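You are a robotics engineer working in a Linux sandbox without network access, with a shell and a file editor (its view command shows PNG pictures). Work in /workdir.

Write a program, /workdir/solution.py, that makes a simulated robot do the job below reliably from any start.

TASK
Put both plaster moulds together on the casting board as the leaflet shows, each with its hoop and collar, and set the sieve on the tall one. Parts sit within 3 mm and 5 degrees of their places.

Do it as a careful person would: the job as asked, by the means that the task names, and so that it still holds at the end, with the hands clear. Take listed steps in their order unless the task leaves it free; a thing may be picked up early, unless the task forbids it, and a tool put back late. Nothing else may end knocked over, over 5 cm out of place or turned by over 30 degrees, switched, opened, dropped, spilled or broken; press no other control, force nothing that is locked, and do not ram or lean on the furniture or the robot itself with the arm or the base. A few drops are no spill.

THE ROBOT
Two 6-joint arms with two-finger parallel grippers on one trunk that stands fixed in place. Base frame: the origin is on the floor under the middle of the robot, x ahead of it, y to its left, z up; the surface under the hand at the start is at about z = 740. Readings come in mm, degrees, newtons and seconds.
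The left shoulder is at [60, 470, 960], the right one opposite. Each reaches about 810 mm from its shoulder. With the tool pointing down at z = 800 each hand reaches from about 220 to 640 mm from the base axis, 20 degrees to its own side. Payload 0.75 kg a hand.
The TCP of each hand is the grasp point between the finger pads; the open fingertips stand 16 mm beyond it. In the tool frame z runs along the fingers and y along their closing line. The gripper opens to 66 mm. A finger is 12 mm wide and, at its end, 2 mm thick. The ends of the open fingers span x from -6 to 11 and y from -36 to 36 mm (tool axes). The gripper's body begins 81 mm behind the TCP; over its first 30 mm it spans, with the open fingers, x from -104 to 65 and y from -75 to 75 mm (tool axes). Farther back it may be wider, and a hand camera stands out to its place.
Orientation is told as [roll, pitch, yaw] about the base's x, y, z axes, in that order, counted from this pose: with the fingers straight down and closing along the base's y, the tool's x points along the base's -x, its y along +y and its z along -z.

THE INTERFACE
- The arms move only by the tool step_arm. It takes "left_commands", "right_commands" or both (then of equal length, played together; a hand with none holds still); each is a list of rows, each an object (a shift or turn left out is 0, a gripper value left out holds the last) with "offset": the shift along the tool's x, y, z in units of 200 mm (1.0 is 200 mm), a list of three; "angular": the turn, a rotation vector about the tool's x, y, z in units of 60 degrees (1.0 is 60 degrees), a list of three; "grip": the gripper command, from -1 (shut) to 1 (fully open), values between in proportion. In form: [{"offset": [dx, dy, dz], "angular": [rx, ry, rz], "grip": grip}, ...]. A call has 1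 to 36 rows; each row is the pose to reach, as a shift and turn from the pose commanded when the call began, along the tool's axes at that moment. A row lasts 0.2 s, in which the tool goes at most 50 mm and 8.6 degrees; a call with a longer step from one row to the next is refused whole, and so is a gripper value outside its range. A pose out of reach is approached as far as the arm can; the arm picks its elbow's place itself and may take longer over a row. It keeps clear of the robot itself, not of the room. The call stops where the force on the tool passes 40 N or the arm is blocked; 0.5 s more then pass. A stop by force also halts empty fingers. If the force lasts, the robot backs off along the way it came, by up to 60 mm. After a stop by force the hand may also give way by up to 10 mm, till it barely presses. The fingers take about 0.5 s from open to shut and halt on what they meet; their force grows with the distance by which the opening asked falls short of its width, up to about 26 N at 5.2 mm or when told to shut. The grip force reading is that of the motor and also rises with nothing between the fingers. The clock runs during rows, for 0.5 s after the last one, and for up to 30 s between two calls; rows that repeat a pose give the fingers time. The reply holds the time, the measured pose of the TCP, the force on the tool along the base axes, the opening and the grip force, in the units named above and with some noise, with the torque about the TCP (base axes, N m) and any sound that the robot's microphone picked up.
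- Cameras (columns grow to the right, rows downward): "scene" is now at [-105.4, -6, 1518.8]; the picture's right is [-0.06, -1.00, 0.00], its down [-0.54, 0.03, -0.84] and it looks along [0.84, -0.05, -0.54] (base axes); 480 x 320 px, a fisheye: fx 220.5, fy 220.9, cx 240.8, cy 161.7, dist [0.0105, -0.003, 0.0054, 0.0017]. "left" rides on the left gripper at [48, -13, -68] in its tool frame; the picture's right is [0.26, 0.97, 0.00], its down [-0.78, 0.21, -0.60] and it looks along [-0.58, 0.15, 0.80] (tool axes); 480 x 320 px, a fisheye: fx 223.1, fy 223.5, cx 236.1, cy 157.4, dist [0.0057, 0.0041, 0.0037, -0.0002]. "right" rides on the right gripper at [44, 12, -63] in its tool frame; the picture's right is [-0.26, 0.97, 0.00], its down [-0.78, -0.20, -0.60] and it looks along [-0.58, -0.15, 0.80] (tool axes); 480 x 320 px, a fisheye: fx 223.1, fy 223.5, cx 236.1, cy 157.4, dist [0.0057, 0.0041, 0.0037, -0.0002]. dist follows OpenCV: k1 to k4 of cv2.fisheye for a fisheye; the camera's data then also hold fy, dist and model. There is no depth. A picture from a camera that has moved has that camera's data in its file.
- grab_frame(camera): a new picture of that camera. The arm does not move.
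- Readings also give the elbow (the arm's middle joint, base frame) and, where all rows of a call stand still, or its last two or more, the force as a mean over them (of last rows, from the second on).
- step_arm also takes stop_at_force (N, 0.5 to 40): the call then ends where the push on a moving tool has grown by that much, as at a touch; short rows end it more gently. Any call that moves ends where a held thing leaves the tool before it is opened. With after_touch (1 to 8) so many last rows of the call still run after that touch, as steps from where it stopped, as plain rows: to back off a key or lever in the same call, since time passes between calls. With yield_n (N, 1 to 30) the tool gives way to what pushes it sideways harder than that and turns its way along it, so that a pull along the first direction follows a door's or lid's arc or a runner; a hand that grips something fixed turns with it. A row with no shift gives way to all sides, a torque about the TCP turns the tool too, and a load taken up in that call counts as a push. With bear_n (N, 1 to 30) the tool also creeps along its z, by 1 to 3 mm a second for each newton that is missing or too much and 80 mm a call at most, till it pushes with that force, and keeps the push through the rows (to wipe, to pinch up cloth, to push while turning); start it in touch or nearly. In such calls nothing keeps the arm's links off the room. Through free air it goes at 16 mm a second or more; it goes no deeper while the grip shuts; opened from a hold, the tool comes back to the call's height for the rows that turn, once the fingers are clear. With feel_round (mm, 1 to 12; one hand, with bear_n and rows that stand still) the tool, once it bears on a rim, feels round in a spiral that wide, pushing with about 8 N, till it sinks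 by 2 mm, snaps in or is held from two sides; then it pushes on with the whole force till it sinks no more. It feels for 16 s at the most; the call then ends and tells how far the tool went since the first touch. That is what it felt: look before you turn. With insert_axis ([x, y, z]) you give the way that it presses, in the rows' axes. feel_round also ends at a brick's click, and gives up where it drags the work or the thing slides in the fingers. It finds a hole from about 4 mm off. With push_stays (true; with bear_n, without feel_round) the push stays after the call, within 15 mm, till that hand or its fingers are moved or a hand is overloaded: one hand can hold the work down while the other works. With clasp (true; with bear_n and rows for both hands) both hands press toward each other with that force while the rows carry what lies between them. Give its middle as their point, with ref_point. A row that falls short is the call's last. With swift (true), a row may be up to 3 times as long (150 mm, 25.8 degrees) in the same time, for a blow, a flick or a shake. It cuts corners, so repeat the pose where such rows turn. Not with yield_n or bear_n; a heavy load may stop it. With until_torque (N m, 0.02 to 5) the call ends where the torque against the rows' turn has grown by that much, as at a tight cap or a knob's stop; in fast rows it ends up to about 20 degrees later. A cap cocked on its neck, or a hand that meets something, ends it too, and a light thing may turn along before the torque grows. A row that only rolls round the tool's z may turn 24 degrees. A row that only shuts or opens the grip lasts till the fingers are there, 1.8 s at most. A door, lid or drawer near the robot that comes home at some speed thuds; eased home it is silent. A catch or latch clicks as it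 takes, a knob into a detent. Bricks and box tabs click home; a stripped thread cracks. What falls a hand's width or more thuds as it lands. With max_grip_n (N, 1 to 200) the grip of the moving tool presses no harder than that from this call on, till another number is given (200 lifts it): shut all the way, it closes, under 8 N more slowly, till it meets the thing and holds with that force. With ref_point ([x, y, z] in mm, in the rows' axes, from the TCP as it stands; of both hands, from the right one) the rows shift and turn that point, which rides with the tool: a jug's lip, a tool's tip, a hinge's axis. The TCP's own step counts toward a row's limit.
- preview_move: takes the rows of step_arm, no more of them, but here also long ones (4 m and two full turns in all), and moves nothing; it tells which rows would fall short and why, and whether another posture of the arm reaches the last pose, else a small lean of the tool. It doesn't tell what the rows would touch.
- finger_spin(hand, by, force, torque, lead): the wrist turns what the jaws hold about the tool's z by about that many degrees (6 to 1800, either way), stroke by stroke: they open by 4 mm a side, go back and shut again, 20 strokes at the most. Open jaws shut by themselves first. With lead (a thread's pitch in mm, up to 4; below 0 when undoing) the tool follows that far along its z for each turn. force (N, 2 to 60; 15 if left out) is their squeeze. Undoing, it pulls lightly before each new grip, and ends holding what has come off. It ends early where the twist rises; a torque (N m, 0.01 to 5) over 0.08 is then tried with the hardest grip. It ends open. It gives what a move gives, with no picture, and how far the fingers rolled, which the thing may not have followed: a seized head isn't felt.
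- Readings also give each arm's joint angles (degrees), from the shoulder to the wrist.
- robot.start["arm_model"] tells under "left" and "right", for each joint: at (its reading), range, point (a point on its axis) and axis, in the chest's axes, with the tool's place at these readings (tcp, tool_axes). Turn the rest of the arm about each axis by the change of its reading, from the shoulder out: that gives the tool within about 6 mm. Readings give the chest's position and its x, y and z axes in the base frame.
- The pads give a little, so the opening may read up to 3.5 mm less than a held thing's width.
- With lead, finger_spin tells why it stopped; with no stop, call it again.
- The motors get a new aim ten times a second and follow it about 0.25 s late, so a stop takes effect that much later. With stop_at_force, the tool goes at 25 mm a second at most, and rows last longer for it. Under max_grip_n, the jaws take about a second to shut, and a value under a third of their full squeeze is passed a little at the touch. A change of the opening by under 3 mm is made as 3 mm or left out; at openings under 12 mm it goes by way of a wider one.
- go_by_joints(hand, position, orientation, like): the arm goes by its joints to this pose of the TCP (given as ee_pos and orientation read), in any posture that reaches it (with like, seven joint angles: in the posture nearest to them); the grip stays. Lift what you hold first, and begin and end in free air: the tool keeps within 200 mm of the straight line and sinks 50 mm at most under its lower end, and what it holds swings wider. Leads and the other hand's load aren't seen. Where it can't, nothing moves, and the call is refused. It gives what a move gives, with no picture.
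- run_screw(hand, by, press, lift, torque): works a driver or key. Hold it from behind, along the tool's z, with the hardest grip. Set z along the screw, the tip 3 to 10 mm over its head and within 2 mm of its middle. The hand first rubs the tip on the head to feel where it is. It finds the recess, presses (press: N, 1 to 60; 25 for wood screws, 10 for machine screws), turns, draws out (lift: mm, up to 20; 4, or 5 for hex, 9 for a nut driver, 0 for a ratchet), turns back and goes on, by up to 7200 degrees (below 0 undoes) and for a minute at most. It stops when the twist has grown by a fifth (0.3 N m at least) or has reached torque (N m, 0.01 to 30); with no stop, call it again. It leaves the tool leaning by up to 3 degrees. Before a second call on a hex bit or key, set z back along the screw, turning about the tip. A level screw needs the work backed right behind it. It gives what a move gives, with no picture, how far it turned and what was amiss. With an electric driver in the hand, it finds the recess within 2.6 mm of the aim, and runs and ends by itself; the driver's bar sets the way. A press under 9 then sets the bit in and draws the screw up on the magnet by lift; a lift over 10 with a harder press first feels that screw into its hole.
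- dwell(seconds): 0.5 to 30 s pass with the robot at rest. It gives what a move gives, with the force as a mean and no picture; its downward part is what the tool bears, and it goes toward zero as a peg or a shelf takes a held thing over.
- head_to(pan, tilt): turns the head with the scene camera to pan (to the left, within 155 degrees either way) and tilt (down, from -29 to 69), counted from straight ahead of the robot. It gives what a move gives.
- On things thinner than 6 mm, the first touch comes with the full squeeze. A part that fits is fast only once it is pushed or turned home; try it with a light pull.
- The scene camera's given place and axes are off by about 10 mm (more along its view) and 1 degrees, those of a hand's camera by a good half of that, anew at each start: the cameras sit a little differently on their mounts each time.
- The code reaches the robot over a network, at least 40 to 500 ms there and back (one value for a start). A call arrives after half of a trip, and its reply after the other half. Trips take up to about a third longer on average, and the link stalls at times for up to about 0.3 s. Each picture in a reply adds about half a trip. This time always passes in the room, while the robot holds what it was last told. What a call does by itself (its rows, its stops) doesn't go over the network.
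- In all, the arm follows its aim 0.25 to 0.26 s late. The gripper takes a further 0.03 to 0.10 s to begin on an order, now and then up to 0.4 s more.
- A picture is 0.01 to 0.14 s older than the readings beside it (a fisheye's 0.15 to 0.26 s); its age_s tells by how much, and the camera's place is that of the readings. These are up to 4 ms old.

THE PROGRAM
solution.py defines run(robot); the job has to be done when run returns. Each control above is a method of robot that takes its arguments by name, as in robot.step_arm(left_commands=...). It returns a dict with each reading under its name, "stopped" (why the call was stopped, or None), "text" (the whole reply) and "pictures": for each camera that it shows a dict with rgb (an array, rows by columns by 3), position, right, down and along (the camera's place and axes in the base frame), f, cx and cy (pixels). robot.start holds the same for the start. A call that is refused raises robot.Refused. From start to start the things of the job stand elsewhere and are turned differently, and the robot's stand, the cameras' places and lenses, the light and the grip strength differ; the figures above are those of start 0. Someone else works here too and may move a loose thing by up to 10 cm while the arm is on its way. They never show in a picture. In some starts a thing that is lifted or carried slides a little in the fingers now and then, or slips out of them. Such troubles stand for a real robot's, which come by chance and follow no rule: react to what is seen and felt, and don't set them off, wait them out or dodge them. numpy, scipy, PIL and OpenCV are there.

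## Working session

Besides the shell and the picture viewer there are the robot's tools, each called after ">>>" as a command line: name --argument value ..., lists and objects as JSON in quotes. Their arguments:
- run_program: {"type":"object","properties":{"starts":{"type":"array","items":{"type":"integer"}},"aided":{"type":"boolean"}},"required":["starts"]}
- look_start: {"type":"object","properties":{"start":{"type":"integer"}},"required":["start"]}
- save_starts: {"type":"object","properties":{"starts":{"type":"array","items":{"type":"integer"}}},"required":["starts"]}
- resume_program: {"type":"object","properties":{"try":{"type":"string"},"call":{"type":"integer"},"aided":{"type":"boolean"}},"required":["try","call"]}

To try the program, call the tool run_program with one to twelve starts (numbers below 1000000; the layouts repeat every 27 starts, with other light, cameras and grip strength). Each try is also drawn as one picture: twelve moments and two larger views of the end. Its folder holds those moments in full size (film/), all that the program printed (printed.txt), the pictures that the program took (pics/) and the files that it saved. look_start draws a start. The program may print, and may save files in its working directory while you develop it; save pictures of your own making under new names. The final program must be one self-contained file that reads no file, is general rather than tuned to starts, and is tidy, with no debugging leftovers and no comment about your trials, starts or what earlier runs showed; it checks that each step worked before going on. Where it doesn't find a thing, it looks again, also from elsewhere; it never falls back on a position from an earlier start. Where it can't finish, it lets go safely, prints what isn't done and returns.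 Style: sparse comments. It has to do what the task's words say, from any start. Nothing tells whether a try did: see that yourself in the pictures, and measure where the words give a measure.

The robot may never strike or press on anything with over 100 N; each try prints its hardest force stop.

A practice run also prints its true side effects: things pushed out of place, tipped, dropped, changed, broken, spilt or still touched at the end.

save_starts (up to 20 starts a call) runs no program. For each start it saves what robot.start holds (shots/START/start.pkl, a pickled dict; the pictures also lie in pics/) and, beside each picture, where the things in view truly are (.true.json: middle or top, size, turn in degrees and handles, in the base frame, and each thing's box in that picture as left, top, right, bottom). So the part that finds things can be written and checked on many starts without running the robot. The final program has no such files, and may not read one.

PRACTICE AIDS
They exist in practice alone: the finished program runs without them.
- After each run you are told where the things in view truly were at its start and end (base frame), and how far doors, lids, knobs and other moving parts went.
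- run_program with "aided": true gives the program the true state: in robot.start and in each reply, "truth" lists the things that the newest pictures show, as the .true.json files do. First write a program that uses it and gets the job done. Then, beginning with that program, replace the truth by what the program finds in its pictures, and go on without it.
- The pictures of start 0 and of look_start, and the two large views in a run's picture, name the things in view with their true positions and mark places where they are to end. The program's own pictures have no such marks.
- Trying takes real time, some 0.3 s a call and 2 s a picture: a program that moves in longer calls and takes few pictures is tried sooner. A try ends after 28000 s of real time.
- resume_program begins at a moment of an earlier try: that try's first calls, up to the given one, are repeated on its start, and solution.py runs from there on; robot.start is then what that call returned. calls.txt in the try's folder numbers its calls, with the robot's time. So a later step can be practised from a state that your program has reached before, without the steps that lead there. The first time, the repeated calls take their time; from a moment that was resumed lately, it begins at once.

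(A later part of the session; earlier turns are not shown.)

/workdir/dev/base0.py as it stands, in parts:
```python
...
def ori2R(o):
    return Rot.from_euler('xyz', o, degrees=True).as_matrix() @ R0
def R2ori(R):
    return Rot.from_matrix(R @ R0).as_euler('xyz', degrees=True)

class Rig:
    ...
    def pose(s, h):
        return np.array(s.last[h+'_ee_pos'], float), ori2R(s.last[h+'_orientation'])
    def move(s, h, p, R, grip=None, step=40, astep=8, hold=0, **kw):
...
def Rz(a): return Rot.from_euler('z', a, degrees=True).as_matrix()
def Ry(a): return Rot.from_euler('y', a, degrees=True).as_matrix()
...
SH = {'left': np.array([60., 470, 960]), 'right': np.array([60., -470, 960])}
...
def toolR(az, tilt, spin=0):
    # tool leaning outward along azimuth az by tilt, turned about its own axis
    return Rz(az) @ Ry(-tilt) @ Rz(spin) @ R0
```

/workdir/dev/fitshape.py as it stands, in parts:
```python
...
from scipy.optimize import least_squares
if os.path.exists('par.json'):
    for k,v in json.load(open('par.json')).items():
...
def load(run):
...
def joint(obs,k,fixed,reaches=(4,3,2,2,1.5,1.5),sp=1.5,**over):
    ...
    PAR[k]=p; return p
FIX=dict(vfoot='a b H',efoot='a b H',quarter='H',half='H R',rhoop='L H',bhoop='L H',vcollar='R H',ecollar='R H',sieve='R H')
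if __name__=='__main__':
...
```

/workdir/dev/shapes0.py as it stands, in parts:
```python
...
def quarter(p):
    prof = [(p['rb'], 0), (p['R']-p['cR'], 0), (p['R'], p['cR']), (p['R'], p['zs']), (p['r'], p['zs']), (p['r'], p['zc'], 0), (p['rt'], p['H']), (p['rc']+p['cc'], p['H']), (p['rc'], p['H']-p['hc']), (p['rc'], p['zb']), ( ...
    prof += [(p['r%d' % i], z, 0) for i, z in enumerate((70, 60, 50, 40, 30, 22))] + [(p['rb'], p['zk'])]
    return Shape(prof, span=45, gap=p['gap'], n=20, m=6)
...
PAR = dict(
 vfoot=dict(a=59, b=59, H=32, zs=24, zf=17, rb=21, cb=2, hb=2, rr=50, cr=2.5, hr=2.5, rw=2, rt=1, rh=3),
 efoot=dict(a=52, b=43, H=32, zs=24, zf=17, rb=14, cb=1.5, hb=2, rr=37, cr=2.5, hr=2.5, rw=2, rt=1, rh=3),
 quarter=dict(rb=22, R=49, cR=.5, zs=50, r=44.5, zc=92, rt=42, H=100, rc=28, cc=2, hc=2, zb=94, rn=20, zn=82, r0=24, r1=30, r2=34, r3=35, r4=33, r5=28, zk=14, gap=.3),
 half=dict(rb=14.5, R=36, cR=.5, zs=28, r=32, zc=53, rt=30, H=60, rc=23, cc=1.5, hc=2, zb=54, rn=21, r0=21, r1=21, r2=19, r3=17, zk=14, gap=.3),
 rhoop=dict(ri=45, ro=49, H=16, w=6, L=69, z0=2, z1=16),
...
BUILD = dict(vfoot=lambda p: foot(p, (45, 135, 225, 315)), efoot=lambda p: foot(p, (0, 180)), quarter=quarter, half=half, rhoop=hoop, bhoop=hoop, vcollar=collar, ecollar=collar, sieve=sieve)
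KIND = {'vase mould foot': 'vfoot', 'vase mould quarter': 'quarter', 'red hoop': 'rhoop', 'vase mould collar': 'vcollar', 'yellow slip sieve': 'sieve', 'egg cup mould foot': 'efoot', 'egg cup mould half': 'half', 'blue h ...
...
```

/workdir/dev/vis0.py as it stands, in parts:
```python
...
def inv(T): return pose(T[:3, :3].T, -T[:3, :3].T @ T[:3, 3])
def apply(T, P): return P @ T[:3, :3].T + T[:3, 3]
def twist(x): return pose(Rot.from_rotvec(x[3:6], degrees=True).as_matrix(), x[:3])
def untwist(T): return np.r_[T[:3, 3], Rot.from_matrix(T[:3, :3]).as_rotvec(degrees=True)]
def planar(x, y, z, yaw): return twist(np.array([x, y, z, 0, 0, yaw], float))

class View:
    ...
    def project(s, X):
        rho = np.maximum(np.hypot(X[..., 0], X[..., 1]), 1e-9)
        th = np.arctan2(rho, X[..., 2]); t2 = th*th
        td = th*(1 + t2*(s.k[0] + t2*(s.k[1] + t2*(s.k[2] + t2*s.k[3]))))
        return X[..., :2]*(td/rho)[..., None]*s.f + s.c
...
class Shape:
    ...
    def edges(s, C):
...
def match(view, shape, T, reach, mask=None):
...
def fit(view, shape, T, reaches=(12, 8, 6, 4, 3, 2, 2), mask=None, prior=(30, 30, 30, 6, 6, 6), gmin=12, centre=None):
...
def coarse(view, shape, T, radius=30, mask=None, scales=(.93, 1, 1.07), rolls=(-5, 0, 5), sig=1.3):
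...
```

View /workdir/tmp/a.png

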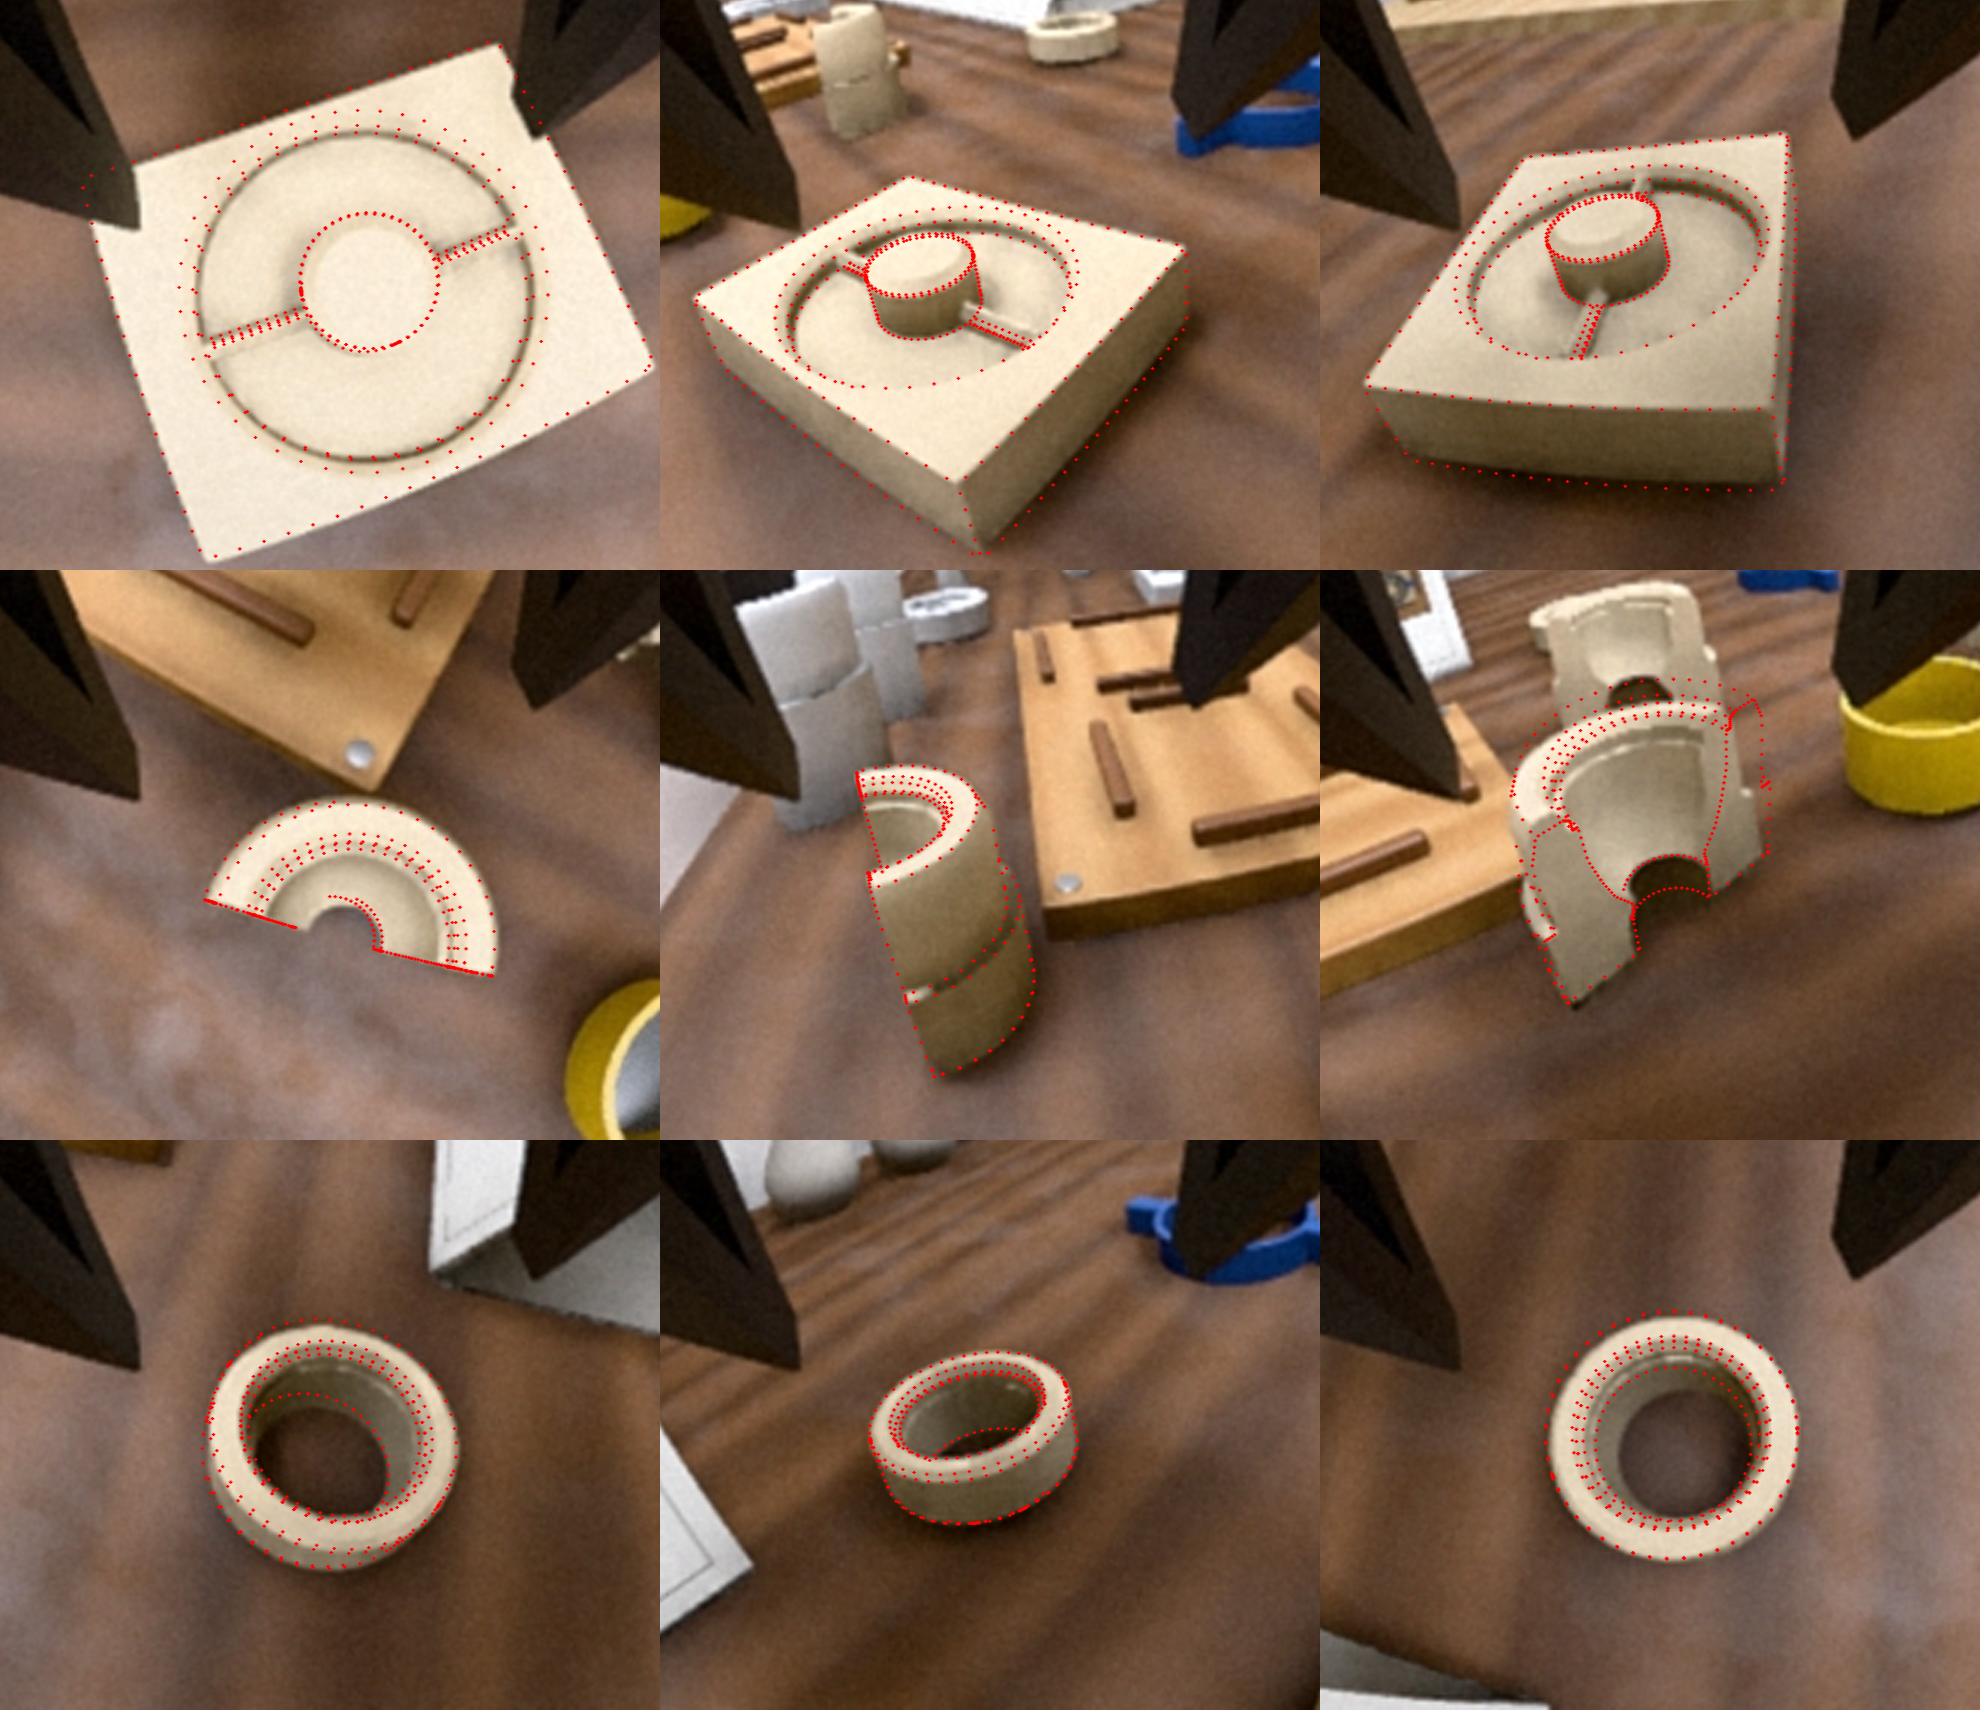

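```bash
cd /workdir/dev; cat > truecam.py <<'E'
from shapes0 import *
from base0 import *
import pickle, itertools
from scipy.optimize import least_squares
CORN=np.array(list(itertools.product((-.5,.5),repeat=3)))
def truecam(v,truth,ret=False):
    th=[t for t in truth if 'box' in t and t['name'] in KIND and t['tilt']==0]
    if len(th)<2: return None
    P=np.array([apply(planar(*t['centre'],t['yaw']),CORN*t['size']) for t in th]); B=np.array([t['box'] for t in th],float)
    def res(x):
        u=v.project(apply(inv(v.T@twist(x)),P))
        return np.r_[(np.c_[u.min(1),u.max(1)]-B).ravel(),x/[30,30,30,10,10,10]]
    s=least_squares(res,np.zeros(6),loss='soft_l1')
    if ret: return v.T@twist(s.x),s.fun[:-6].reshape(-1,4),th
    return v.T@twist(s.x)
if __name__=='__main__':
    np.set_printoptions(suppress=True,linewidth=200,precision=1)
    L=pickle.load(open('../runs/005_start0/log.pkl','rb'))['log']
    print(L[0]['reply']['truth'][:2])
    for i,l in enumerate(L[:83]):
        v=View(l['reply']['pictures'][l['cam']]); h=l['cam']
        r=truecam(v,l['reply']['truth'],True)
        if r is None: continue
        E=pose(ori2R(l['last'][h+'_orientation']),l['last'][h+'_ee_pos'])
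        M=inv(E)@v.T
        Et=r[0]@inv(M)
        if i%2==0: print(i,len(r[2]),'rms %.1f'%r[1].std(),M[:3,3],'dp',Et[:3,3]-E[:3,3],'rot base',untwist(Et@inv(E))[3:],'rot tool',untwist(inv(E)@Et)[3:],np.array(l['last'][h+'_joint angles'])[[0,1,3,4,5,6]])
E
python3 truecam.py
```

```text
[{'name': 'vase mould foot', 'centre': [570.0, 298.0, 756.0], 'size': [118.0, 118.0, 32.0], 'yaw': -4.0, 'tilt': 0, 'foot_top_z': [740.0, 772.0]}, {'name': 'vase mould quarter', 'centre': [343.0, 410.0, 790.0], 'size': [69.0, 34.0, 100.0], 'yaw': -90.0, 'tilt': 0, 'foot_top_z': [740.0, 840.0]}]
```

```bash
cd /workdir/dev; python3 - <<'E'
import re
s=open('shapes0.py').read()
s=s.replace("""    prof = [(p['rb'], 0), (p['R']-p['cR'], 0), (p['R'], p['cR']), (p['R'], p['zs']), (p['r'], p['zs']), (p['r'], p['zc'], 0), (p['rt'], p['H']), (p['rc']+p['cc'], p['H']), (p['rc'], p['H']-p['hc']), (p['rc'], p['zb']), (p['rn'], p['zb']), (p['rn'], p['zn'])]
    prof += [(p['r%d' % i], z, 0) for i, z in enumerate((70, 60, 50, 40, 30, 22))]""","""    prof = [(p['rb'], p['z0']), (p['R'], p['z0']), (p['R'], p['zs']), (p['r'], p['zs']), (p['r'], p['zc'], 0), (p['rt'], p['H']), (p['rc']+p['cc'], p['H']), (p['rc'], p['H']-p['hc']), (p['rc'], p['zb']), (p['rn'], p['zb']), (p['rm'], p['zn'])]
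    prof += [(p['r%d' % i], z, 0) for i, z in enumerate((72, 62, 53, 43, 34, 26))]""")
s=re.sub(r" quarter=dict\(.*\),\n"," quarter=dict(rb=22.3, R=49.3, z0=5.6, zs=57.5, r=44.7, zc=93.7, rt=41.9, H=100, rc=26.6, cc=1.3, hc=3.7, zb=92.9, rn=17.7, rm=17.7, zn=82.4, r0=21.5, r1=28.3, r2=32.8, r3=35.1, r4=33.6, r5=30.6, zk=15.7, gap=.1),\n",s)
open('shapes0.py','w').write(s)
import json
p=json.load(open('par.json')); 
json.dump({'vfoot':p['vfoot']},open('par.json','w'))
s=open('fitshape.py').read().replace("quarter='H'","quarter='H R'"); open('fitshape.py','w').write(s)
E
cat > t2.py <<'E'
from fitshape import *
from base0 import *
import truecam
np.set_printoptions(suppress=True,linewidth=200,precision=1)
O=load('005_start0')
for k in ('vfoot','quarter','efoot'):
    obs=[o for o in O if o['k']==k]; S=BUILD[k](PAR[k])
    for o in obs:
        T,sc=coarse(o['v'],S,inv(o['v'].T)@o['W'],35,o['mask']); o['T']=fit(o['v'],S,T,(6,4,3,2),o['mask'])
    joint(obs,k,FIX[k].split(),reaches=(3,2,2,1.5,1.5),sp=3)
    for o in obs:
        l=o['l'];h=l['cam'];v=o['v']
        E=pose(ori2R(l['last'][h+'_orientation']),l['last'][h+'_ee_pos'])
        M=inv(E)@v.T; Et=o['W']@inv(o['T'])@inv(M)
        print(o['i'],M[:3,3],'dp',Et[:3,3]-E[:3,3],'rot base',untwist(Et@inv(E))[3:],'tool',untwist(inv(E)@Et),np.array(l['last'][h+'_joint angles'])[[0,1,3,4,5,6]])
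for s in range(12):
    d=pickle.load(open(f'../shots/{s}/start.pkl','rb'))
    for h in ('left','right','scene'):
        v=View(d['pictures'][h]); r=truecam.truecam(v,json.load(open(f'../shots/{s}/pics/000_{h}.true.json'))['things'],True)
        if r is None: continue
        if h=='scene': print(s,h,len(r[2]),'rms %.1f'%r[1].std(),untwist(inv(v.T)@r[0])); continue
        E=pose(ori2R(d[h+'_orientation']),d[h+'_ee_pos']); M=inv(E)@v.T; Et=r[0]@inv(M)
        print(s,h,len(r[2]),'rms %.1f'%r[1].std(),untwist(inv(E)@Et))
E
python3 t2.py
```

```text
vfoot zs=23.60(0.09) zf=15.42(0.09) rb=21.98(0.03) cb=2.99(0.04) hb=3.03(0.10) rr=50.04(0.05) cr=2.41(0.06) hr=3.14(0.09) rw=1.80(0.03) rt=0.60(0.02) rh=6.52(0.08) res [0.1 0.1 0.1 0.4 0.1]
0 [ 47.4 -11.8 -68.2] dp [ 8.6 -1.4 -6.8] rot base [-2.9 -1.6 -3.3] tool [-8.6  1.4  6.8  2.3 -2.4  3.3] [18.7 47.7 60.5  0.4 71.4  0.1]
1 [ 46.8 -13.  -68.1] dp [-0.7  7.2 -7.2] rot base [-1.8 -2.3 -2.9] tool [-6.6  4.2  6.4  2.8  1.5  2.7] [17.7 37.6 80.5  0.7 51.4 88.9]
2 [ 48.  -12.4 -68. ] dp [  2.3 -11.3  -4.4] rot base [-1.6 -1.7 -2.9] tool [-9.9  4.8  5.5 -2.1 -1.5  2.7] [ 19.5  37.5  80.7   0.   51.  -88.9]
3 [ 46.6 -12.7 -67.7] dp [-0.4  7.2 -5.9] rot base [-1.3  2.  -3.2] tool [-0.3  5.8  7.3  1.5  2.4  2.8] [ 35.4  37.9  86.1 -42.7  54.9 101.9]
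4 [ 47.6 -12.3 -68.4] dp [10.1 -4.5  1.7] rot base [-0.2 -4.  -0.8] tool [-6.2  9.   2.4 -2.7 -1.   2.9] [   1.8   38.1   86.2   43.5   55.1 -102.6]
quarter rb=22.60(0.06) z0=6.01(0.30) zs=57.67(0.11) r=44.76(0.04) zc=93.81(0.16) rt=41.90(0.05) rc=26.24(0.05) cc=1.78(0.03) hc=3.40(0.06) zb=92.95(0.04) rn=17.86(0.06) rm=17.33(0.08) zn=82.83(0.11) r0=21.47(0.13) r1=28.53(0.14) r2=32.85(0.13) r3=35.12(0.13) r4=33.57(0.14) r5=30.40(0.18) zk=15.79(0.23) gap=0.07(0.06) res [0.1 0.1 0.2 0.1 0.1 0.2 0.1 0.3 0.1 0.3 0.2 0.2 0.2 0.1 0.2 0.2 0.1 0.2 0.2 0.3 0.3 0.2 0.1 0.1 0.2]
5 [ 47.3 -12.3 -68.3] dp [  7.8  -1.1 -10.4] rot base [-3.6 -2.  -2.4] tool [-10.2   0.7   8.2   2.4  -2.7   3.1] [ 11.8  10.5 113.    0.7  70.8  -0.7]
6 [ 47.2 -11.8 -68.1] dp [10.1 -0.5 -6.5] rot base [-2.4 -2.1 -2.3] tool [-9.9  1.6  6.7  1.9 -2.5  2.3] [ 11.8  -1.9 126.7   0.7  54.2  -0.4]
7 [ 46.9 -12.9 -68.1] dp [ 0.1  6.2 -6.7] rot base [-1.3 -2.5 -2.1] tool [-6.2  2.4  6.3  2.7  1.1  1.9] [  9.8 -10.5 137.6   1.5  42.   86.7]
8 [ 48.  -12.2 -67.8] dp [  5.2 -11.3  -3.7] rot base [-1.5 -2.  -2.2] tool [-9.9  6.5  5.2 -2.2 -1.4  2. ] [ 13.6 -10.4 137.3   0.2  41.9 -88.2]
9 [ 47.2 -12.2 -68. ] dp [12.   3.2  3.5] rot base [ 0.4 -2.3 -1.4] tool [-11.    5.6   3.6   0.1  -2.1   1.6] [ 11.9 -33.3 164.4   1.5  12.8  -1.3]
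10 [ 46.8 -12.4 -67.6] dp [ -1.5   7.3 -10.4] rot base [-0.6  2.1 -0.9] tool [ 2.2  6.1 11.  -0.4  1.9  1.3] [ 49.5  -3.4 138.7 -42.5  57.3 125.5]
11 [ 47.8 -12.  -68.1] dp [11.1 -1.  -0.5] rot base [ 1.2 -4.1 -0.3] tool [-3.2 10.3  3.  -3.3 -0.1  2.7] [ -25.7   -2.8  138.9   43.4   57.5 -126.3]
12 [ 47.2 -12.2 -68.2] dp [-0.2 -1.6 -6.5] rot base [ 2.4 -8.9 -2.2] tool [-1.5 -1.6  6.4 -3.1 -8.9  1.5] [ 1.3 30.5 80.8  0.6 83.2 -0.3]
13 [ 47.1 -12.2 -68.3] dp [ 8.7  2.6 -9.8] rot base [-1.9 -1.4 -3.3] tool [-8.5  3.   9.9  1.9 -1.4  3.3] [ 1.4 18.2 98.6  0.8 62.6 -0.5]
14 [ 47.2 -13.4 -68. ] dp [-1.6  5.3 -6.8] rot base [ 2.6  1.  -1.7] tool [-5.3  3.   6.3 -1.1 -2.2  2.2] [  0.   10.  112.    1.4  47.3  87.5]
15 [ 48.3 -12.2 -68.2] dp [ 3.9 -8.1 -3.6] rot base [-1.1 -2.1 -2.2] tool [-7.9  3.3  4.4 -2.1 -1.5  2. ] [  2.5  10.  111.9   0.6  47.4 -89.1]
16 [ 46.9 -12.7 -67.6] dp [-6.4  7.4 -6.7] rot base [-1.9  1.7 -2.6] tool [1.3 9.5 7.  1.1 2.6 2.4] [ 27.   12.5 116.8 -43.4  55.5 112.7]
17 [ 47.6 -12.1 -68.1] dp [8.2 2.4 1. ] rot base [ 1.2 -3.6  0.1] tool [-2.   8.4  0.3 -3.1 -0.7  2.1] [ -24.1   13.1  116.8   44.6   56.2 -113.6]
18 [ 47.8 -12.  -68. ] dp [  0.6 -10.2  -6.7] rot base [-3.2  0.8 -3.7] tool [-9.2 -4.3  6.7  2.3 -2.5  3.7] [62.2 38.5 64.4 -0.6 76.6  0.1]
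19 [ 46.8 -12.4 -68.1] dp [-0.4  1.5 -6.2] rot base [-2.6 -0.2 -3. ] tool [-0.3  2.6  5.8  2.4  1.5  2.7] [61.  28.1 83.3 -0.3 57.9 89. ]
20 [ 48.1 -12.7 -67.8] dp [ -9.5 -13.1  -3.5] rot base [-2.7  1.5 -3.3] tool [-14.6   6.3   4.6  -1.7  -3.1   2.8] [ 63.   28.3  82.9  -0.7  58.3 -88.7]
21 [ 47.7 -11.9 -68.3] dp [ 5.5 -8.1  4.4] rot base [-1.7 -1.8 -1.7] tool [-10.5   1.2   2.1   0.4  -2.3   1.8] [ 61.9  10.5 120.1   0.1  13.6  -0.7]
22 [ 47.2 -12.1 -68. ] dp [-0.2  2.3 -5.8] rot base [ 0.4  2.2 -3.4] tool [3.6 2.4 4.6 1.7 2.2 2.9] [ 81.8  28.3  91.2 -41.3  60.4 100.8]
23 [ 48.  -12.3 -68.3] dp [ -0.1 -13.4   2.7] rot base [-3.1 -2.5 -0.6] tool [-10.8   7.    4.4  -2.7  -1.3   2.7] [  42.3   28.2   90.8   40.3   60.3 -100.4]
24 [ 47.8 -12.1 -67.9] dp [  1.9  -8.1 -10. ] rot base [-3.6  2.1 -3.1] tool [-10.   -3.1   7.8   2.9  -1.8   3.9] [55.1 34.  74.6 -0.4 85.6  0.1]
25 [ 47.7 -12.  -68. ] dp [ 4.2 -8.3 -8.3] rot base [-4.1  1.1 -5. ] tool [-9.1 -1.4  8.4  3.3 -2.7  5. ] [55.2 21.3 93.8 -0.5 64.2  0.4]
26 [ 46.7 -12.7 -68.2] dp [ 1.   2.7 -6.3] rot base [-2.6 -0.6 -2.3] tool [-2.3  2.8  5.9  2.5  1.4  2. ] [ 53.9  12.9 107.5   0.   48.9  88.5]
27 [ 48.  -12.8 -68.1] dp [ 0.6 -8.6  4.3] rot base [-3.6  3.1 -1.7] tool [-4.3  8.1 -2.9 -1.2 -4.8  0.8] [ 56.5  12.9 107.6  -1.1  48.6 -88.1]
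28 [ 47.2 -12.3 -67.6] dp [-1.   3.9 -6.6] rot base [ 0.4  2.3 -2.6] tool [4.4 4.  5.  1.  2.3 2.4] [ 79.5  15.3 112.9 -44.1  56.1 111.4]
29 [ 47.8 -12.3 -68.4] dp [  3.1 -11.    1.5] rot base [-2.4 -3.3 -0.2] tool [-7.8  7.5  3.8 -3.1 -0.8  2.5] [  30.8   15.3  112.4   43.2   56.4 -110.8]
efoot zs=24.35(0.12) zf=16.75(0.13) rb=13.92(0.03) cb=0.94(0.05) hb=2.43(0.13) rr=37.10(0.05) cr=2.70(0.09) hr=2.92(0.11) rw=1.52(0.06) rt=0.79(0.04) rh=2.76(0.18) res [0.3 0.4 0.5 0.4 0.4 0.2]
56 [ 42.6  11.6 -62.2] dp [-14.3   0.8  12.5] rot base [ 2.4 -1.9 -6.1] tool [16.3  4.  -8.7 -3.4 -2.4  5.5] [14.3 29.7 97.6 -1.1 67.2  0.7]
57 [ 43.   11.5 -62. ] dp [-11.3   1.1  16.7] rot base [ 2.7  1.6 -3.6] tool [ 10.6   3.6 -16.8  -3.    0.9   3.6] [ 14.3  18.6 114.2  -1.2  46.8   0.9]
58 [ 43.8  10.9 -61.8] dp [-1.1 -6.8 14.6] rot base [-0.6  0.2 -4.9] tool [  6.6   0.  -14.7  -0.4   1.5   4.7] [ 15.8  12.  126.3  -2.6  31.  -86.8]
59 [ 43.6  12.5 -61.9] dp [-5.1 12.  14.3] rot base [ 1.8 -1.9 -6.4] tool [ 12.6   0.8 -14.7  -2.2   0.1   6.5] [ 13.   12.  126.5  -1.5  30.8  89.5]
60 [ 43.5  10.7 -62.3] dp [ -0.2 -21.    8.3] rot base [-0.6  1.4 -5. ] tool [ 12.1  -5.6 -18.2   1.8   1.    4.8] [ -11.9   15.7  127.8   51.3   46.  -126.5]
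61 [ 43.5  12.3 -62.1] dp [-22.6  15.9   0.5] rot base [ 4.5 -0.2 -5.7] tool [ 21.6  -5.1 -16.5   0.8   3.1   6.6] [ 40.4  16.6 128.1 -53.8  47.  128.1]
0 left 12 rms 10.8 [ 2.5  1.5  6.7  4.5 -2.1  2.7]
0 right 3 rms 7.5 [ 66.  110.3  29.4   3.1 -15.2  13. ]
0 scene 13 rms 1.9 [ -4.9   1.7 -28.5  -0.    0.8   0.6]
1 left 13 rms 8.8 [ -0.5 -15.2 -16.6   1.2   1.8  -5.7]
1 right 11 rms 8.1 [ -2.6   6.1 -36.9  -3.7   8.8   3.9]
1 scene 13 rms 2.5 [ 11.3  -4.3 -23.2   0.4  -1.2  -0.8]
2 left 11 rms 6.0 [ 2.7 -2.7  0.3 -1.6 -1.6  1.1]
2 right 12 rms 14.3 [-2.9  3.6 -5.3  2.4 -1.8 -1.8]
2 scene 13 rms 1.9 [ 11.2 -11.  -39.3   0.4  -0.8   0.2]
3 left 12 rms 5.4 [ 14.8 -26.7 -26.7   0.1   0.7  -0.9]
3 right 12 rms 10.4 [ 0.3 -1.4  4.3 -1.8 -0.2 -1.4]
3 scene 13 rms 1.9 [  8.8 -14.  -14.2  -0.9  -0.7   0.6]
4 left 11 rms 6.8 [  8.6 -10.7  -9.    0.4   1.    0.6]
4 right 9 rms 7.7 [-10.8 -19.9 -10.1  -2.3  -3.9   1.4]
4 scene 13 rms 2.3 [  8.3   0.9 -21.7   0.1  -1.4  -0.4]
5 left 10 rms 9.5 [ -9.3 -11.8 -23.2  -0.7   2.9  -0.8]
5 right 10 rms 12.9 [ -2.8   6.9 -13.4   2.5   1.9   4.4]
5 scene 12 rms 2.6 [-8.7 44.3  1.9  3.1  0.3 -0.3]
6 left 11 rms 9.0 [-3.5  8.4 -7.1  2.8  1.5 -4.6]
6 right 10 rms 8.6 [  4.    1.4 -10.3  -1.9   0.3   2. ]
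6 scene 11 rms 2.1 [ 4.5  6.1 17.1  1.  -0.9 -0.8]
7 left 10 rms 12.8 [-5.  22.6 -8.9  3.2  2.7  0.5]
7 right 11 rms 7.0 [-1.9  4.   6.  -1.1 -3.9 -2.1]
7 scene 13 rms 2.8 [-13.8 -10.2 -19.    0.2   1.1  -0.2]
8 left 11 rms 9.4 [ -1.2  -0.3 -24.6  -2.7   0.8  -4.8]
8 right 11 rms 8.4 [-24.4  10.5 -22.6  -1.7   2.2  -2. ]
8 scene 13 rms 2.5 [14.3  3.7 -5.6  0.5 -0.3 -0.4]
9 left 10 rms 9.0 [14.6  4.1 -4.8  2.3 -2.8 -2.7]
9 right 12 rms 9.2 [18.3  6.7  3.9 -1.  -4.7  0.3]
9 scene 13 rms 1.8 [-7.4  1.2  9.7 -1.2  1.4  0.4]
10 left 10 rms 10.4 [-15.6   7.3  -4.6   0.2   3.3  -4.9]
10 right 10 rms 10.6 [-10.8  -2.8  -2.8  -2.3   5.3   0.6]
10 scene 13 rms 2.0 [-3.6 -9.4  1.2  0.7  0.5  0. ]
11 left 12 rms 6.4 [ 3.6 -7.9 -7.9  1.7  2.   4.8]
11 right 11 rms 7.1 [  9.8 -12.7   0.7  -0.7  -2.2   3.8]
11 scene 13 rms 2.1 [-3.1 -0.2 -6.6 -0.5  0.7  1.6]
```

```bash
cd /workdir/dev; cat > kin0.py <<'E'
from vis0 import *
from base0 import SH, Rz, Ry, ori2R
L1, L2, L3 = 305.8, 300., 199.7
def chain(h, q):
    """frames of the joints; q=[az,q2,q3,a,b,c] deg"""
    T = pose(Rz(q[0]), SH[h]); F = [T]
    T = T @ pose(Ry(q[1])); F.append(T)
    T = T @ pose(Ry(q[2]), (0, 0, L1)); F.append(T)
    T = T @ pose(Rz(q[3]), (0, 0, L2)); F.append(T)
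    T = T @ pose(Ry(q[4])); F.append(T)
    T = T @ pose(Rz(q[5])); F.append(T)
    return F, T @ pose(p=(0, 0, L3))
def fk(h, q): return chain(h, q)[1]
def ikT(h, T):
    R = T[:3, :3]; w = T[:3, 3] - R[:, 2]*L3 - SH[h]; d = min(np.linalg.norm(w), L1+L2-.01)
    az = np.degrees(np.arctan2(w[1], w[0])); el = np.degrees(np.arctan2(w[2], np.hypot(w[0], w[1])))
    q2 = 90 - el - np.degrees(np.arccos((L1*L1+d*d-L2*L2)/(2*L1*d)))
    q3 = 180 - np.degrees(np.arccos((L1*L1+L2*L2-d*d)/(2*L1*L2)))
    return np.r_[az, q2, q3, Rot.from_matrix((Rz(az) @ Ry(q2+q3)).T @ R).as_euler('ZYZ', degrees=True)]
def torques(h, q, com=(10, 0, -110), mh=.8):
    F, T = chain(h, q); ax = [F[i][:3, 2 if i in (0, 3, 5) else 1] for i in range(6)]
    M = [(apply(F[1], np.array([0, 0, 150.])), 1.0, 2), (apply(F[2], np.array([0, 0, 170.])), 1.0, 3), (apply(F[4], np.array([0, 0, 20.])), .4, 5), (apply(T, np.array(com, float)), mh, 6)]
    return np.array([sum(np.cross(p-F[i][:3, 3], [0, 0, -9.81e-3*m]) @ ax[i] for p, m, n in M if i < n) for i in range(6)])
E
cat > t3.py <<'E'
from fitshape import *
from kin0 import *
np.set_printoptions(suppress=True,linewidth=200,precision=2)
O=load('005_start0'); obs=[]
for k in ('vfoot','quarter'):
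    ob=[o for o in O if o['k']==k]; S=BUILD[k](PAR[k])
    for o in ob:
        T,sc=coarse(o['v'],S,inv(o['v'].T)@o['W'],35,o['mask']); o['T']=fit(o['v'],S,T,(6,4,3,2),o['mask'])
    joint(ob,k,FIX[k].split(),reaches=(3,2,2,1.5,1.5),sp=3); obs+=ob
json.dump(PAR,open('par.json','w'))
h='left'; M=np.mean([inv(pose(ori2R(o['l']['last'][h+'_orientation']),o['l']['last'][h+'_ee_pos']))@o['v'].T for o in obs],0); M=twist(untwist(M))
ids=sorted({o['l']['tag'] for o in obs})
for o in obs:
    o['q']=ikT(h,o['v'].T@inv(M)); o['tau']=torques(h,o['q']); v=o['v']; S=BUILD[o['k']](PAR[o['k']]); T=o['T']
    idx,q,n,off,g,I=match(v,S,T,1.5,o['mask']); P=S.edges(inv(T)[:3,3])[0][idx]
    res=lambda M:((v.project(apply(M,P))-q)*n).sum(1); r=res(T)
    J=np.stack([(res(T@twist(.01*e))-r)/.01 for e in np.eye(6)],1); w=np.clip((g-8)/50,0,1)/(1+(r/.5)**2)
    o['L']=np.linalg.cholesky(J.T@(J*w[:,None])*.3).T
obs=[o for o in obs if o['i'] not in (12,14,27)]
N=len(obs)
def res(x):
    out=[x[:6]/3,x[6:12]/[5,5,5,.7,.7,.7],x[12:27]/.4]
    for j,o in enumerate(obs):
        d=x[27+6*j:33+6*j]; w=x[12+3*ids.index(o['l']['tag']):][:3]
        C=fk(h,o['q']+x[:6]+d)@twist(x[6:12])@M
        out+=[o['L']@untwist(inv(o['T'])@inv(C)@o['W']@planar(w[0],w[1],0,w[2])),d/[.3,.3,.3,1,1,1]]
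    return np.concatenate(out)
s=least_squares(res,np.zeros(27+6*N),loss='soft_l1'); x=s.x
print(s.cost,x[:6],x[6:12],x[12:27])
for j,o in enumerate(obs): print(o['i'],o['q'].round(0),'tau',o['tau'][1:],'d',x[27+6*j:33+6*j])
E
python3 t3.py
```

```text
vfoot zs=23.60(0.09) zf=15.42(0.09) rb=21.98(0.03) cb=2.99(0.04) hb=3.03(0.10) rr=50.04(0.05) cr=2.41(0.06) hr=3.14(0.09) rw=1.80(0.03) rt=0.60(0.02) rh=6.52(0.08) res [0.1  0.15 0.15 0.4  0.14]
quarter rb=22.60(0.06) z0=6.01(0.30) zs=57.67(0.11) r=44.76(0.04) zc=93.81(0.16) rt=41.90(0.05) rc=26.24(0.05) cc=1.78(0.03) hc=3.40(0.06) zb=92.95(0.04) rn=17.86(0.06) rm=17.33(0.08) zn=82.83(0.11) r0=21.47(0.13) r1=28.53(0.14) r2=32.85(0.13) r3=35.12(0.13) r4=33.57(0.14) r5=30.40(0.18) zk=15.79(0.23) gap=0.07(0.06) res [0.15 0.14 0.18 0.12 0.1  0.23 0.12 0.33 0.14 0.3  0.16 0.16 0.19 0.14 0.22 0.2  0.14 0.16 0.18 0.28 0.29 0.16 0.11 0.15 0.17]
32.836290114793115 [ 0.41 -0.65  1.64 -2.34 -3.04  4.31] [-7.17  4.22  3.79  0.22 -0.31  0.14] [ 0.21 -0.09 -0.01  0.22  0.26 -0.03  0.06 -0.2  -0.06  0.28  0.27 -0.22 -0.04  0.11 -0.09]
0 [-19.  59.  49.  -0.  71.  -0.] tau [11.78  4.86  0.01 -0.07  0.  ] d [0.11 0.06 0.18 0.08 0.25 0.18]
1 [-18.  49.  69.  -1.  52. -89.] tau [10.82  4.73  0.08  0.14  0.01] d [ 0.15  0.07  0.22 -0.04  0.01  0.31]
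2 [-19.  49.  69.  -0.  51.  89.] tau [10.79  4.73 -0.07  0.14 -0.01] d [-0.1   0.08  0.12  0.32 -0.13 -0.1 ]
3 [ -35.   49.   75.   43.   55. -102.] tau [10.52  4.41 -0.31 -0.07  0.  ] d [ 0.23  0.01 -0.02 -0.06  0.2  -0.21]
4 [ -2.  49.  75. -43.  55. 103.] tau [10.51  4.39  0.31 -0.08 -0.  ] d [-0.11 -0.    0.    0.09 -0.06  0.57]
5 [-12.  22. 102.  -1.  71.   1.] tau [ 7.05  4.08  0.01 -0.27  0.  ] d [ 0.1   0.05  0.03  0.32 -0.17 -0.15]
6 [-12.   9. 115.  -1.  54.   0.] tau [ 5.52  4.2   0.01 -0.07  0.  ] d [ 0.17  0.02 -0.14  0.17 -0.07 -0.16]
7 [-10.   1. 126.  -1.  42. -87.] tau [4.41 4.29 0.07 0.14 0.01] d [ 0.18 -0.04 -0.1   0.08 -0.08 -0.15]
8 [-13.   1. 126.  -0.  42.  88.] tau [ 4.43  4.3  -0.06  0.15 -0.02] d [ 0.05 -0.05 -0.16  0.07 -0.27 -0.25]
9 [-12. -22. 153.  -2.  13.   2.] tau [1.29 4.32 0.   0.4  0.  ] d [ 0.12 -0.08 -0.18  0.12 -0.38 -0.06]
10 [ -49.    8.  127.   43.   57. -125.] tau [ 4.73  3.62 -0.27 -0.21  0.  ] d [ 0.11  0.15 -0.02  0.63 -0.2  -1.42]
11 [ 26.   9. 128. -43.  58. 126.] tau [ 4.76  3.56  0.27 -0.23 -0.  ] d [ 0.17 -0.12 -0.29  0.03 -0.14  0.31]
13 [-1. 29. 87. -1. 63.  0.] tau [ 8.54  4.57  0.01 -0.07  0.  ] d [ 0.22  0.45 -0.09  0.39  0.32  0.39]
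15 [ -2.  21. 101.  -1.  47.  89.] tau [ 7.49  4.56 -0.06  0.14 -0.01] d [ 0.12 -0.16  0.16  0.42  0.13 -0.34]
16 [ -27.   24.  106.   43.   56. -113.] tau [ 7.32  4.06 -0.29 -0.14  0.  ] d [ 0.13 -0.13  0.07 -0.02  0.45 -0.75]
17 [ 24.  24. 106. -45.  56. 114.] tau [ 7.35  4.02  0.3  -0.15 -0.  ] d [ 0.37 -0.18 -0.01  0.34  0.13  0.04]
18 [-62.  50.  53.   1.  77.  -0.] tau [11.15  4.99 -0.01 -0.07 -0.  ] d [-0.4   0.    0.27  0.04  0.01  0.09]
19 [-61.  39.  72.   0.  58. -89.] tau [10.1   4.98  0.07  0.14  0.01] d [-0.31 -0.01  0.13 -0.23  0.02  0.  ]
20 [-63.  39.  72.   1.  58.  89.] tau [10.12  4.98 -0.08  0.14 -0.01] d [-0.2   0.02 -0.03 -0.74 -0.01  0.28]
21 [-62.  22. 109.  -0.  13.   1.] tau [ 7.32  4.34 -0.    0.39 -0.  ] d [-0.48  0.05 -0.17 -0.13 -0.26  0.02]
22 [ -82.   40.   80.   41.   60. -101.] tau [ 9.73  4.6  -0.34 -0.07  0.  ] d [-0.23 -0.1  -0.09 -0.2   0.07 -0.2 ]
23 [-42.  39.  80. -40.  60. 100.] tau [ 9.75  4.62  0.33 -0.06 -0.  ] d [-0.43 -0.07  0.02 -0.15  0.01  0.27]
24 [-55.  45.  63.   0.  86.  -0.] tau [10.38  4.66 -0.01 -0.27 -0.  ] d [-0.1   0.08  0.06 -0.29  0.35  0.07]
25 [-55.  33.  83.   1.  64.  -0.] tau [ 8.98  4.64 -0.01 -0.07 -0.  ] d [ 0.15  0.21  0.21 -0.74 -0.37  2.31]
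26 [-54.  24.  96.   0.  49. -89.] tau [7.93 4.63 0.07 0.14 0.01] d [-0.1   0.    0.02 -0.44 -0.05 -0.12]
28 [ -79.   27.  102.   44.   56. -111.] tau [ 7.74  4.13 -0.31 -0.13  0.  ] d [-0.15 -0.05 -0.16 -0.14 -0.01 -0.28]
29 [-31.  26. 101. -43.  57. 111.] tau [ 7.76  4.16  0.3  -0.13 -0.  ] d [-0.22 -0.09  0.02 -0.31 -0.01  0.42]
```

```bash
cd /workdir/dev; cat > ex3.py <<'E'
def run(robot):
    np.set_printoptions(suppress=True,linewidth=200,precision=2)
    g = Rig(robot); rec=[]
    g.move('right', [300, -450, 1000], toolR(0, 0))
    for h,p,R in (('left',[470,150,900],toolR(-38,5,30)),('left',[330,380,900],toolR(-20,0,-50))):
        r = robot.go_by_joints(hand=h, position=p, orientation=list(R2ori(R))); g.last=r
        print(r['text'][-200:] if 0 else '', r['time'], np.array(r[h+'_ee_pos'])-p)
        g.cmd[h]=(np.array(p,float),R); q0=ikT(h,pose(R,p))
        def go(q,hold=0,tag=''):
            T=fk(h,q); r=g.move(h,T[:3,3],T[:3,:3],hold=hold)
            qr=ikT(h,pose(ori2R(r[h+'_orientation']),r[h+'_ee_pos']))
            rec.append((tag,q-q0,qr-q0,r[h+'_wrist_force'],r[h+'_moment'],r['time'],r[h+'_joint angles']))
        go(q0); go(q0,5)
        for s in list(np.arange(0,3.1,.25))+list(np.arange(2.75,-3.1,-.25))+[-2.9,-2.8,-2.7,-2.6,-2.5,-2.4,-2.3,-2.2,-2.1,-2,-1.9,-1.8,-1.7,-1.6,-1.5,-1.4,-1.3,-1.2,-1.1,-1,-.9,-.8,-.7,0,0,0,3,3,0,0,-3,-3,0,0]:
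            go(q0+s*np.array([1,1,-1,1,1,1]))
    pickle.dump(rec,open('rec.pkl','wb'))
E
(cat base0.py vis0.py; grep -v '^from' kin0.py; cat ex3.py) > ../solution.py
```

```text
(no output)
```

>>> run_program --starts '[0,1]'

```text
start 0: the program ran to its end; ended at 131 s after 149 calls; force stops 0; side effects: none; picture: runs/006_start0/film.png
truly, at the start (base frame, mm): vase mould foot middle [570.0, 298.0, 756.0], turned -4.0 degrees; vase mould quarter middle [343.0, 410.0, 790.0], turned -90.0 degrees; vase mould quarter middle [470.0, 459.0, 790.0], turned 97.0 degrees; vase mould quarter middle [303.0, 12.0, 790.0], turned 49.0 degrees; vase mould quarter middle [305.0, 118.0, 790.0], turned -6.0 degrees; red hoop middle [682.0, 478.0, 748.0], turned 105.0 degrees; vase mould collar middle [336.0, 284.0, 755.0], turned -159.0 degrees; yellow slip sieve middle [360.0, -224.0, 757.0], turned -6.0 degrees; egg cup mould foot middle [413.0, -381.0, 756.0], turned -75.0 degrees; egg cup mould half middle [372.0, -113.0, 770.0], turned 104.0 degrees; egg cup mould half middle [490.0, -181.0, 770.0], turned 59.0 degrees; blue hoop middle [604.0, -359.0, 748.0], turned -6.0 degrees; egg cup mould collar middle [622.0, -201.0, 752.0], turned -51.0 degrees; orange guide roller middle [580.0, -1013.0, 757.0], turned -90.0 degrees; thumb nut middle [435.0, -1050.0, 747.0], turned -90.0 degrees; orange guide roller middle [580.0, -1063.0, 757.0], turned -90.0 degrees
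truly, at the end (base frame, mm): vase mould foot middle [570.0, 298.0, 756.0], turned -4.0 degrees; vase mould quarter middle [343.0, 410.0, 790.0], turned -90.0 degrees; vase mould quarter middle [470.0, 459.0, 790.0], turned 97.0 degrees; vase mould quarter middle [303.0, 12.0, 790.0], turned 49.0 degrees; vase mould quarter middle [305.0, 118.0, 790.0], turned -6.0 degrees; red hoop middle [682.0, 478.0, 748.0], turned 105.0 degrees; vase mould collar middle [336.0, 284.0, 755.0], turned -159.0 degrees; yellow slip sieve middle [360.0, -224.0, 757.0], turned -6.0 degrees; egg cup mould foot middle [413.0, -381.0, 756.0], turned -75.0 degrees; egg cup mould half middle [372.0, -113.0, 770.0], turned 104.0 degrees; egg cup mould half middle [490.0, -181.0, 770.0], turned 59.0 degrees; blue hoop middle [604.0, -359.0, 748.0], turned -6.0 degrees; egg cup mould collar middle [622.0, -201.0, 752.0], turned -51.0 degrees
 3.7 [-3.4  5.2 -6.2]
 68.5 [-1.5 -0.3 -7.6]

start 1: the program ran to its end; ended at 123 s after 149 calls; force stops 0; side effects: none; picture: runs/006_start1/film.png
truly, at the start (base frame, mm): vase mould foot middle [605.0, 331.0, 756.0], turned -13.0 degrees; vase mould quarter middle [407.0, 127.0, 790.0], turned -32.0 degrees; vase mould quarter middle [468.0, 568.0, 790.0], turned 160.0 degrees; vase mould quarter middle [420.0, 287.0, 790.0], turned 31.0 degrees; vase mould quarter middle [637.0, 96.0, 790.0], turned -126.0 degrees; red hoop middle [625.0, 530.0, 748.0], turned 60.0 degrees; vase mould collar middle [414.0, 430.0, 755.0], turned 66.0 degrees; yellow slip sieve middle [523.0, -384.0, 757.0], turned 118.0 degrees; egg cup mould foot middle [449.0, -216.0, 756.0], turned 45.0 degrees; egg cup mould half middle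 [428.0, -396.0, 770.0], turned -151.0 degrees; egg cup mould half middle [338.0, -163.0, 770.0], turned -78.0 degrees; blue hoop middle [681.0, -356.0, 748.0], turned -78.0 degrees; egg cup mould collar middle [357.0, 40.0, 752.0], turned -154.0 degrees
truly, at the end (base frame, mm): vase mould foot middle [605.0, 331.0, 756.0], turned -13.0 degrees; vase mould quarter middle [407.0, 127.0, 790.0], turned -32.0 degrees; vase mould quarter middle [468.0, 568.0, 790.0], turned 160.0 degrees; vase mould quarter middle [420.0, 287.0, 790.0], turned 31.0 degrees; vase mould quarter middle [637.0, 96.0, 790.0], turned -126.0 degrees; red hoop middle [625.0, 530.0, 748.0], turned 60.0 degrees; vase mould collar middle [414.0, 430.0, 755.0], turned 66.0 degrees; yellow slip sieve middle [523.0, -384.0, 757.0], turned 118.0 degrees; egg cup mould foot middle [449.0, -216.0, 756.0], turned 45.0 degrees; egg cup mould half middle [428.0, -396.0, 770.0], turned -151.0 degrees; egg cup mould half middle [338.0, -163.0, 770.0], turned -78.0 degrees; blue hoop middle [681.0, -356.0, 748.0], turned -78.0 degrees; egg cup mould collar middle [357.0, 40.0, 752.0], turned -154.0 degrees
 4.2 [-5.6  2.1 -6.2]
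 64.3 [-1.4 -0.6 -6.9]
```

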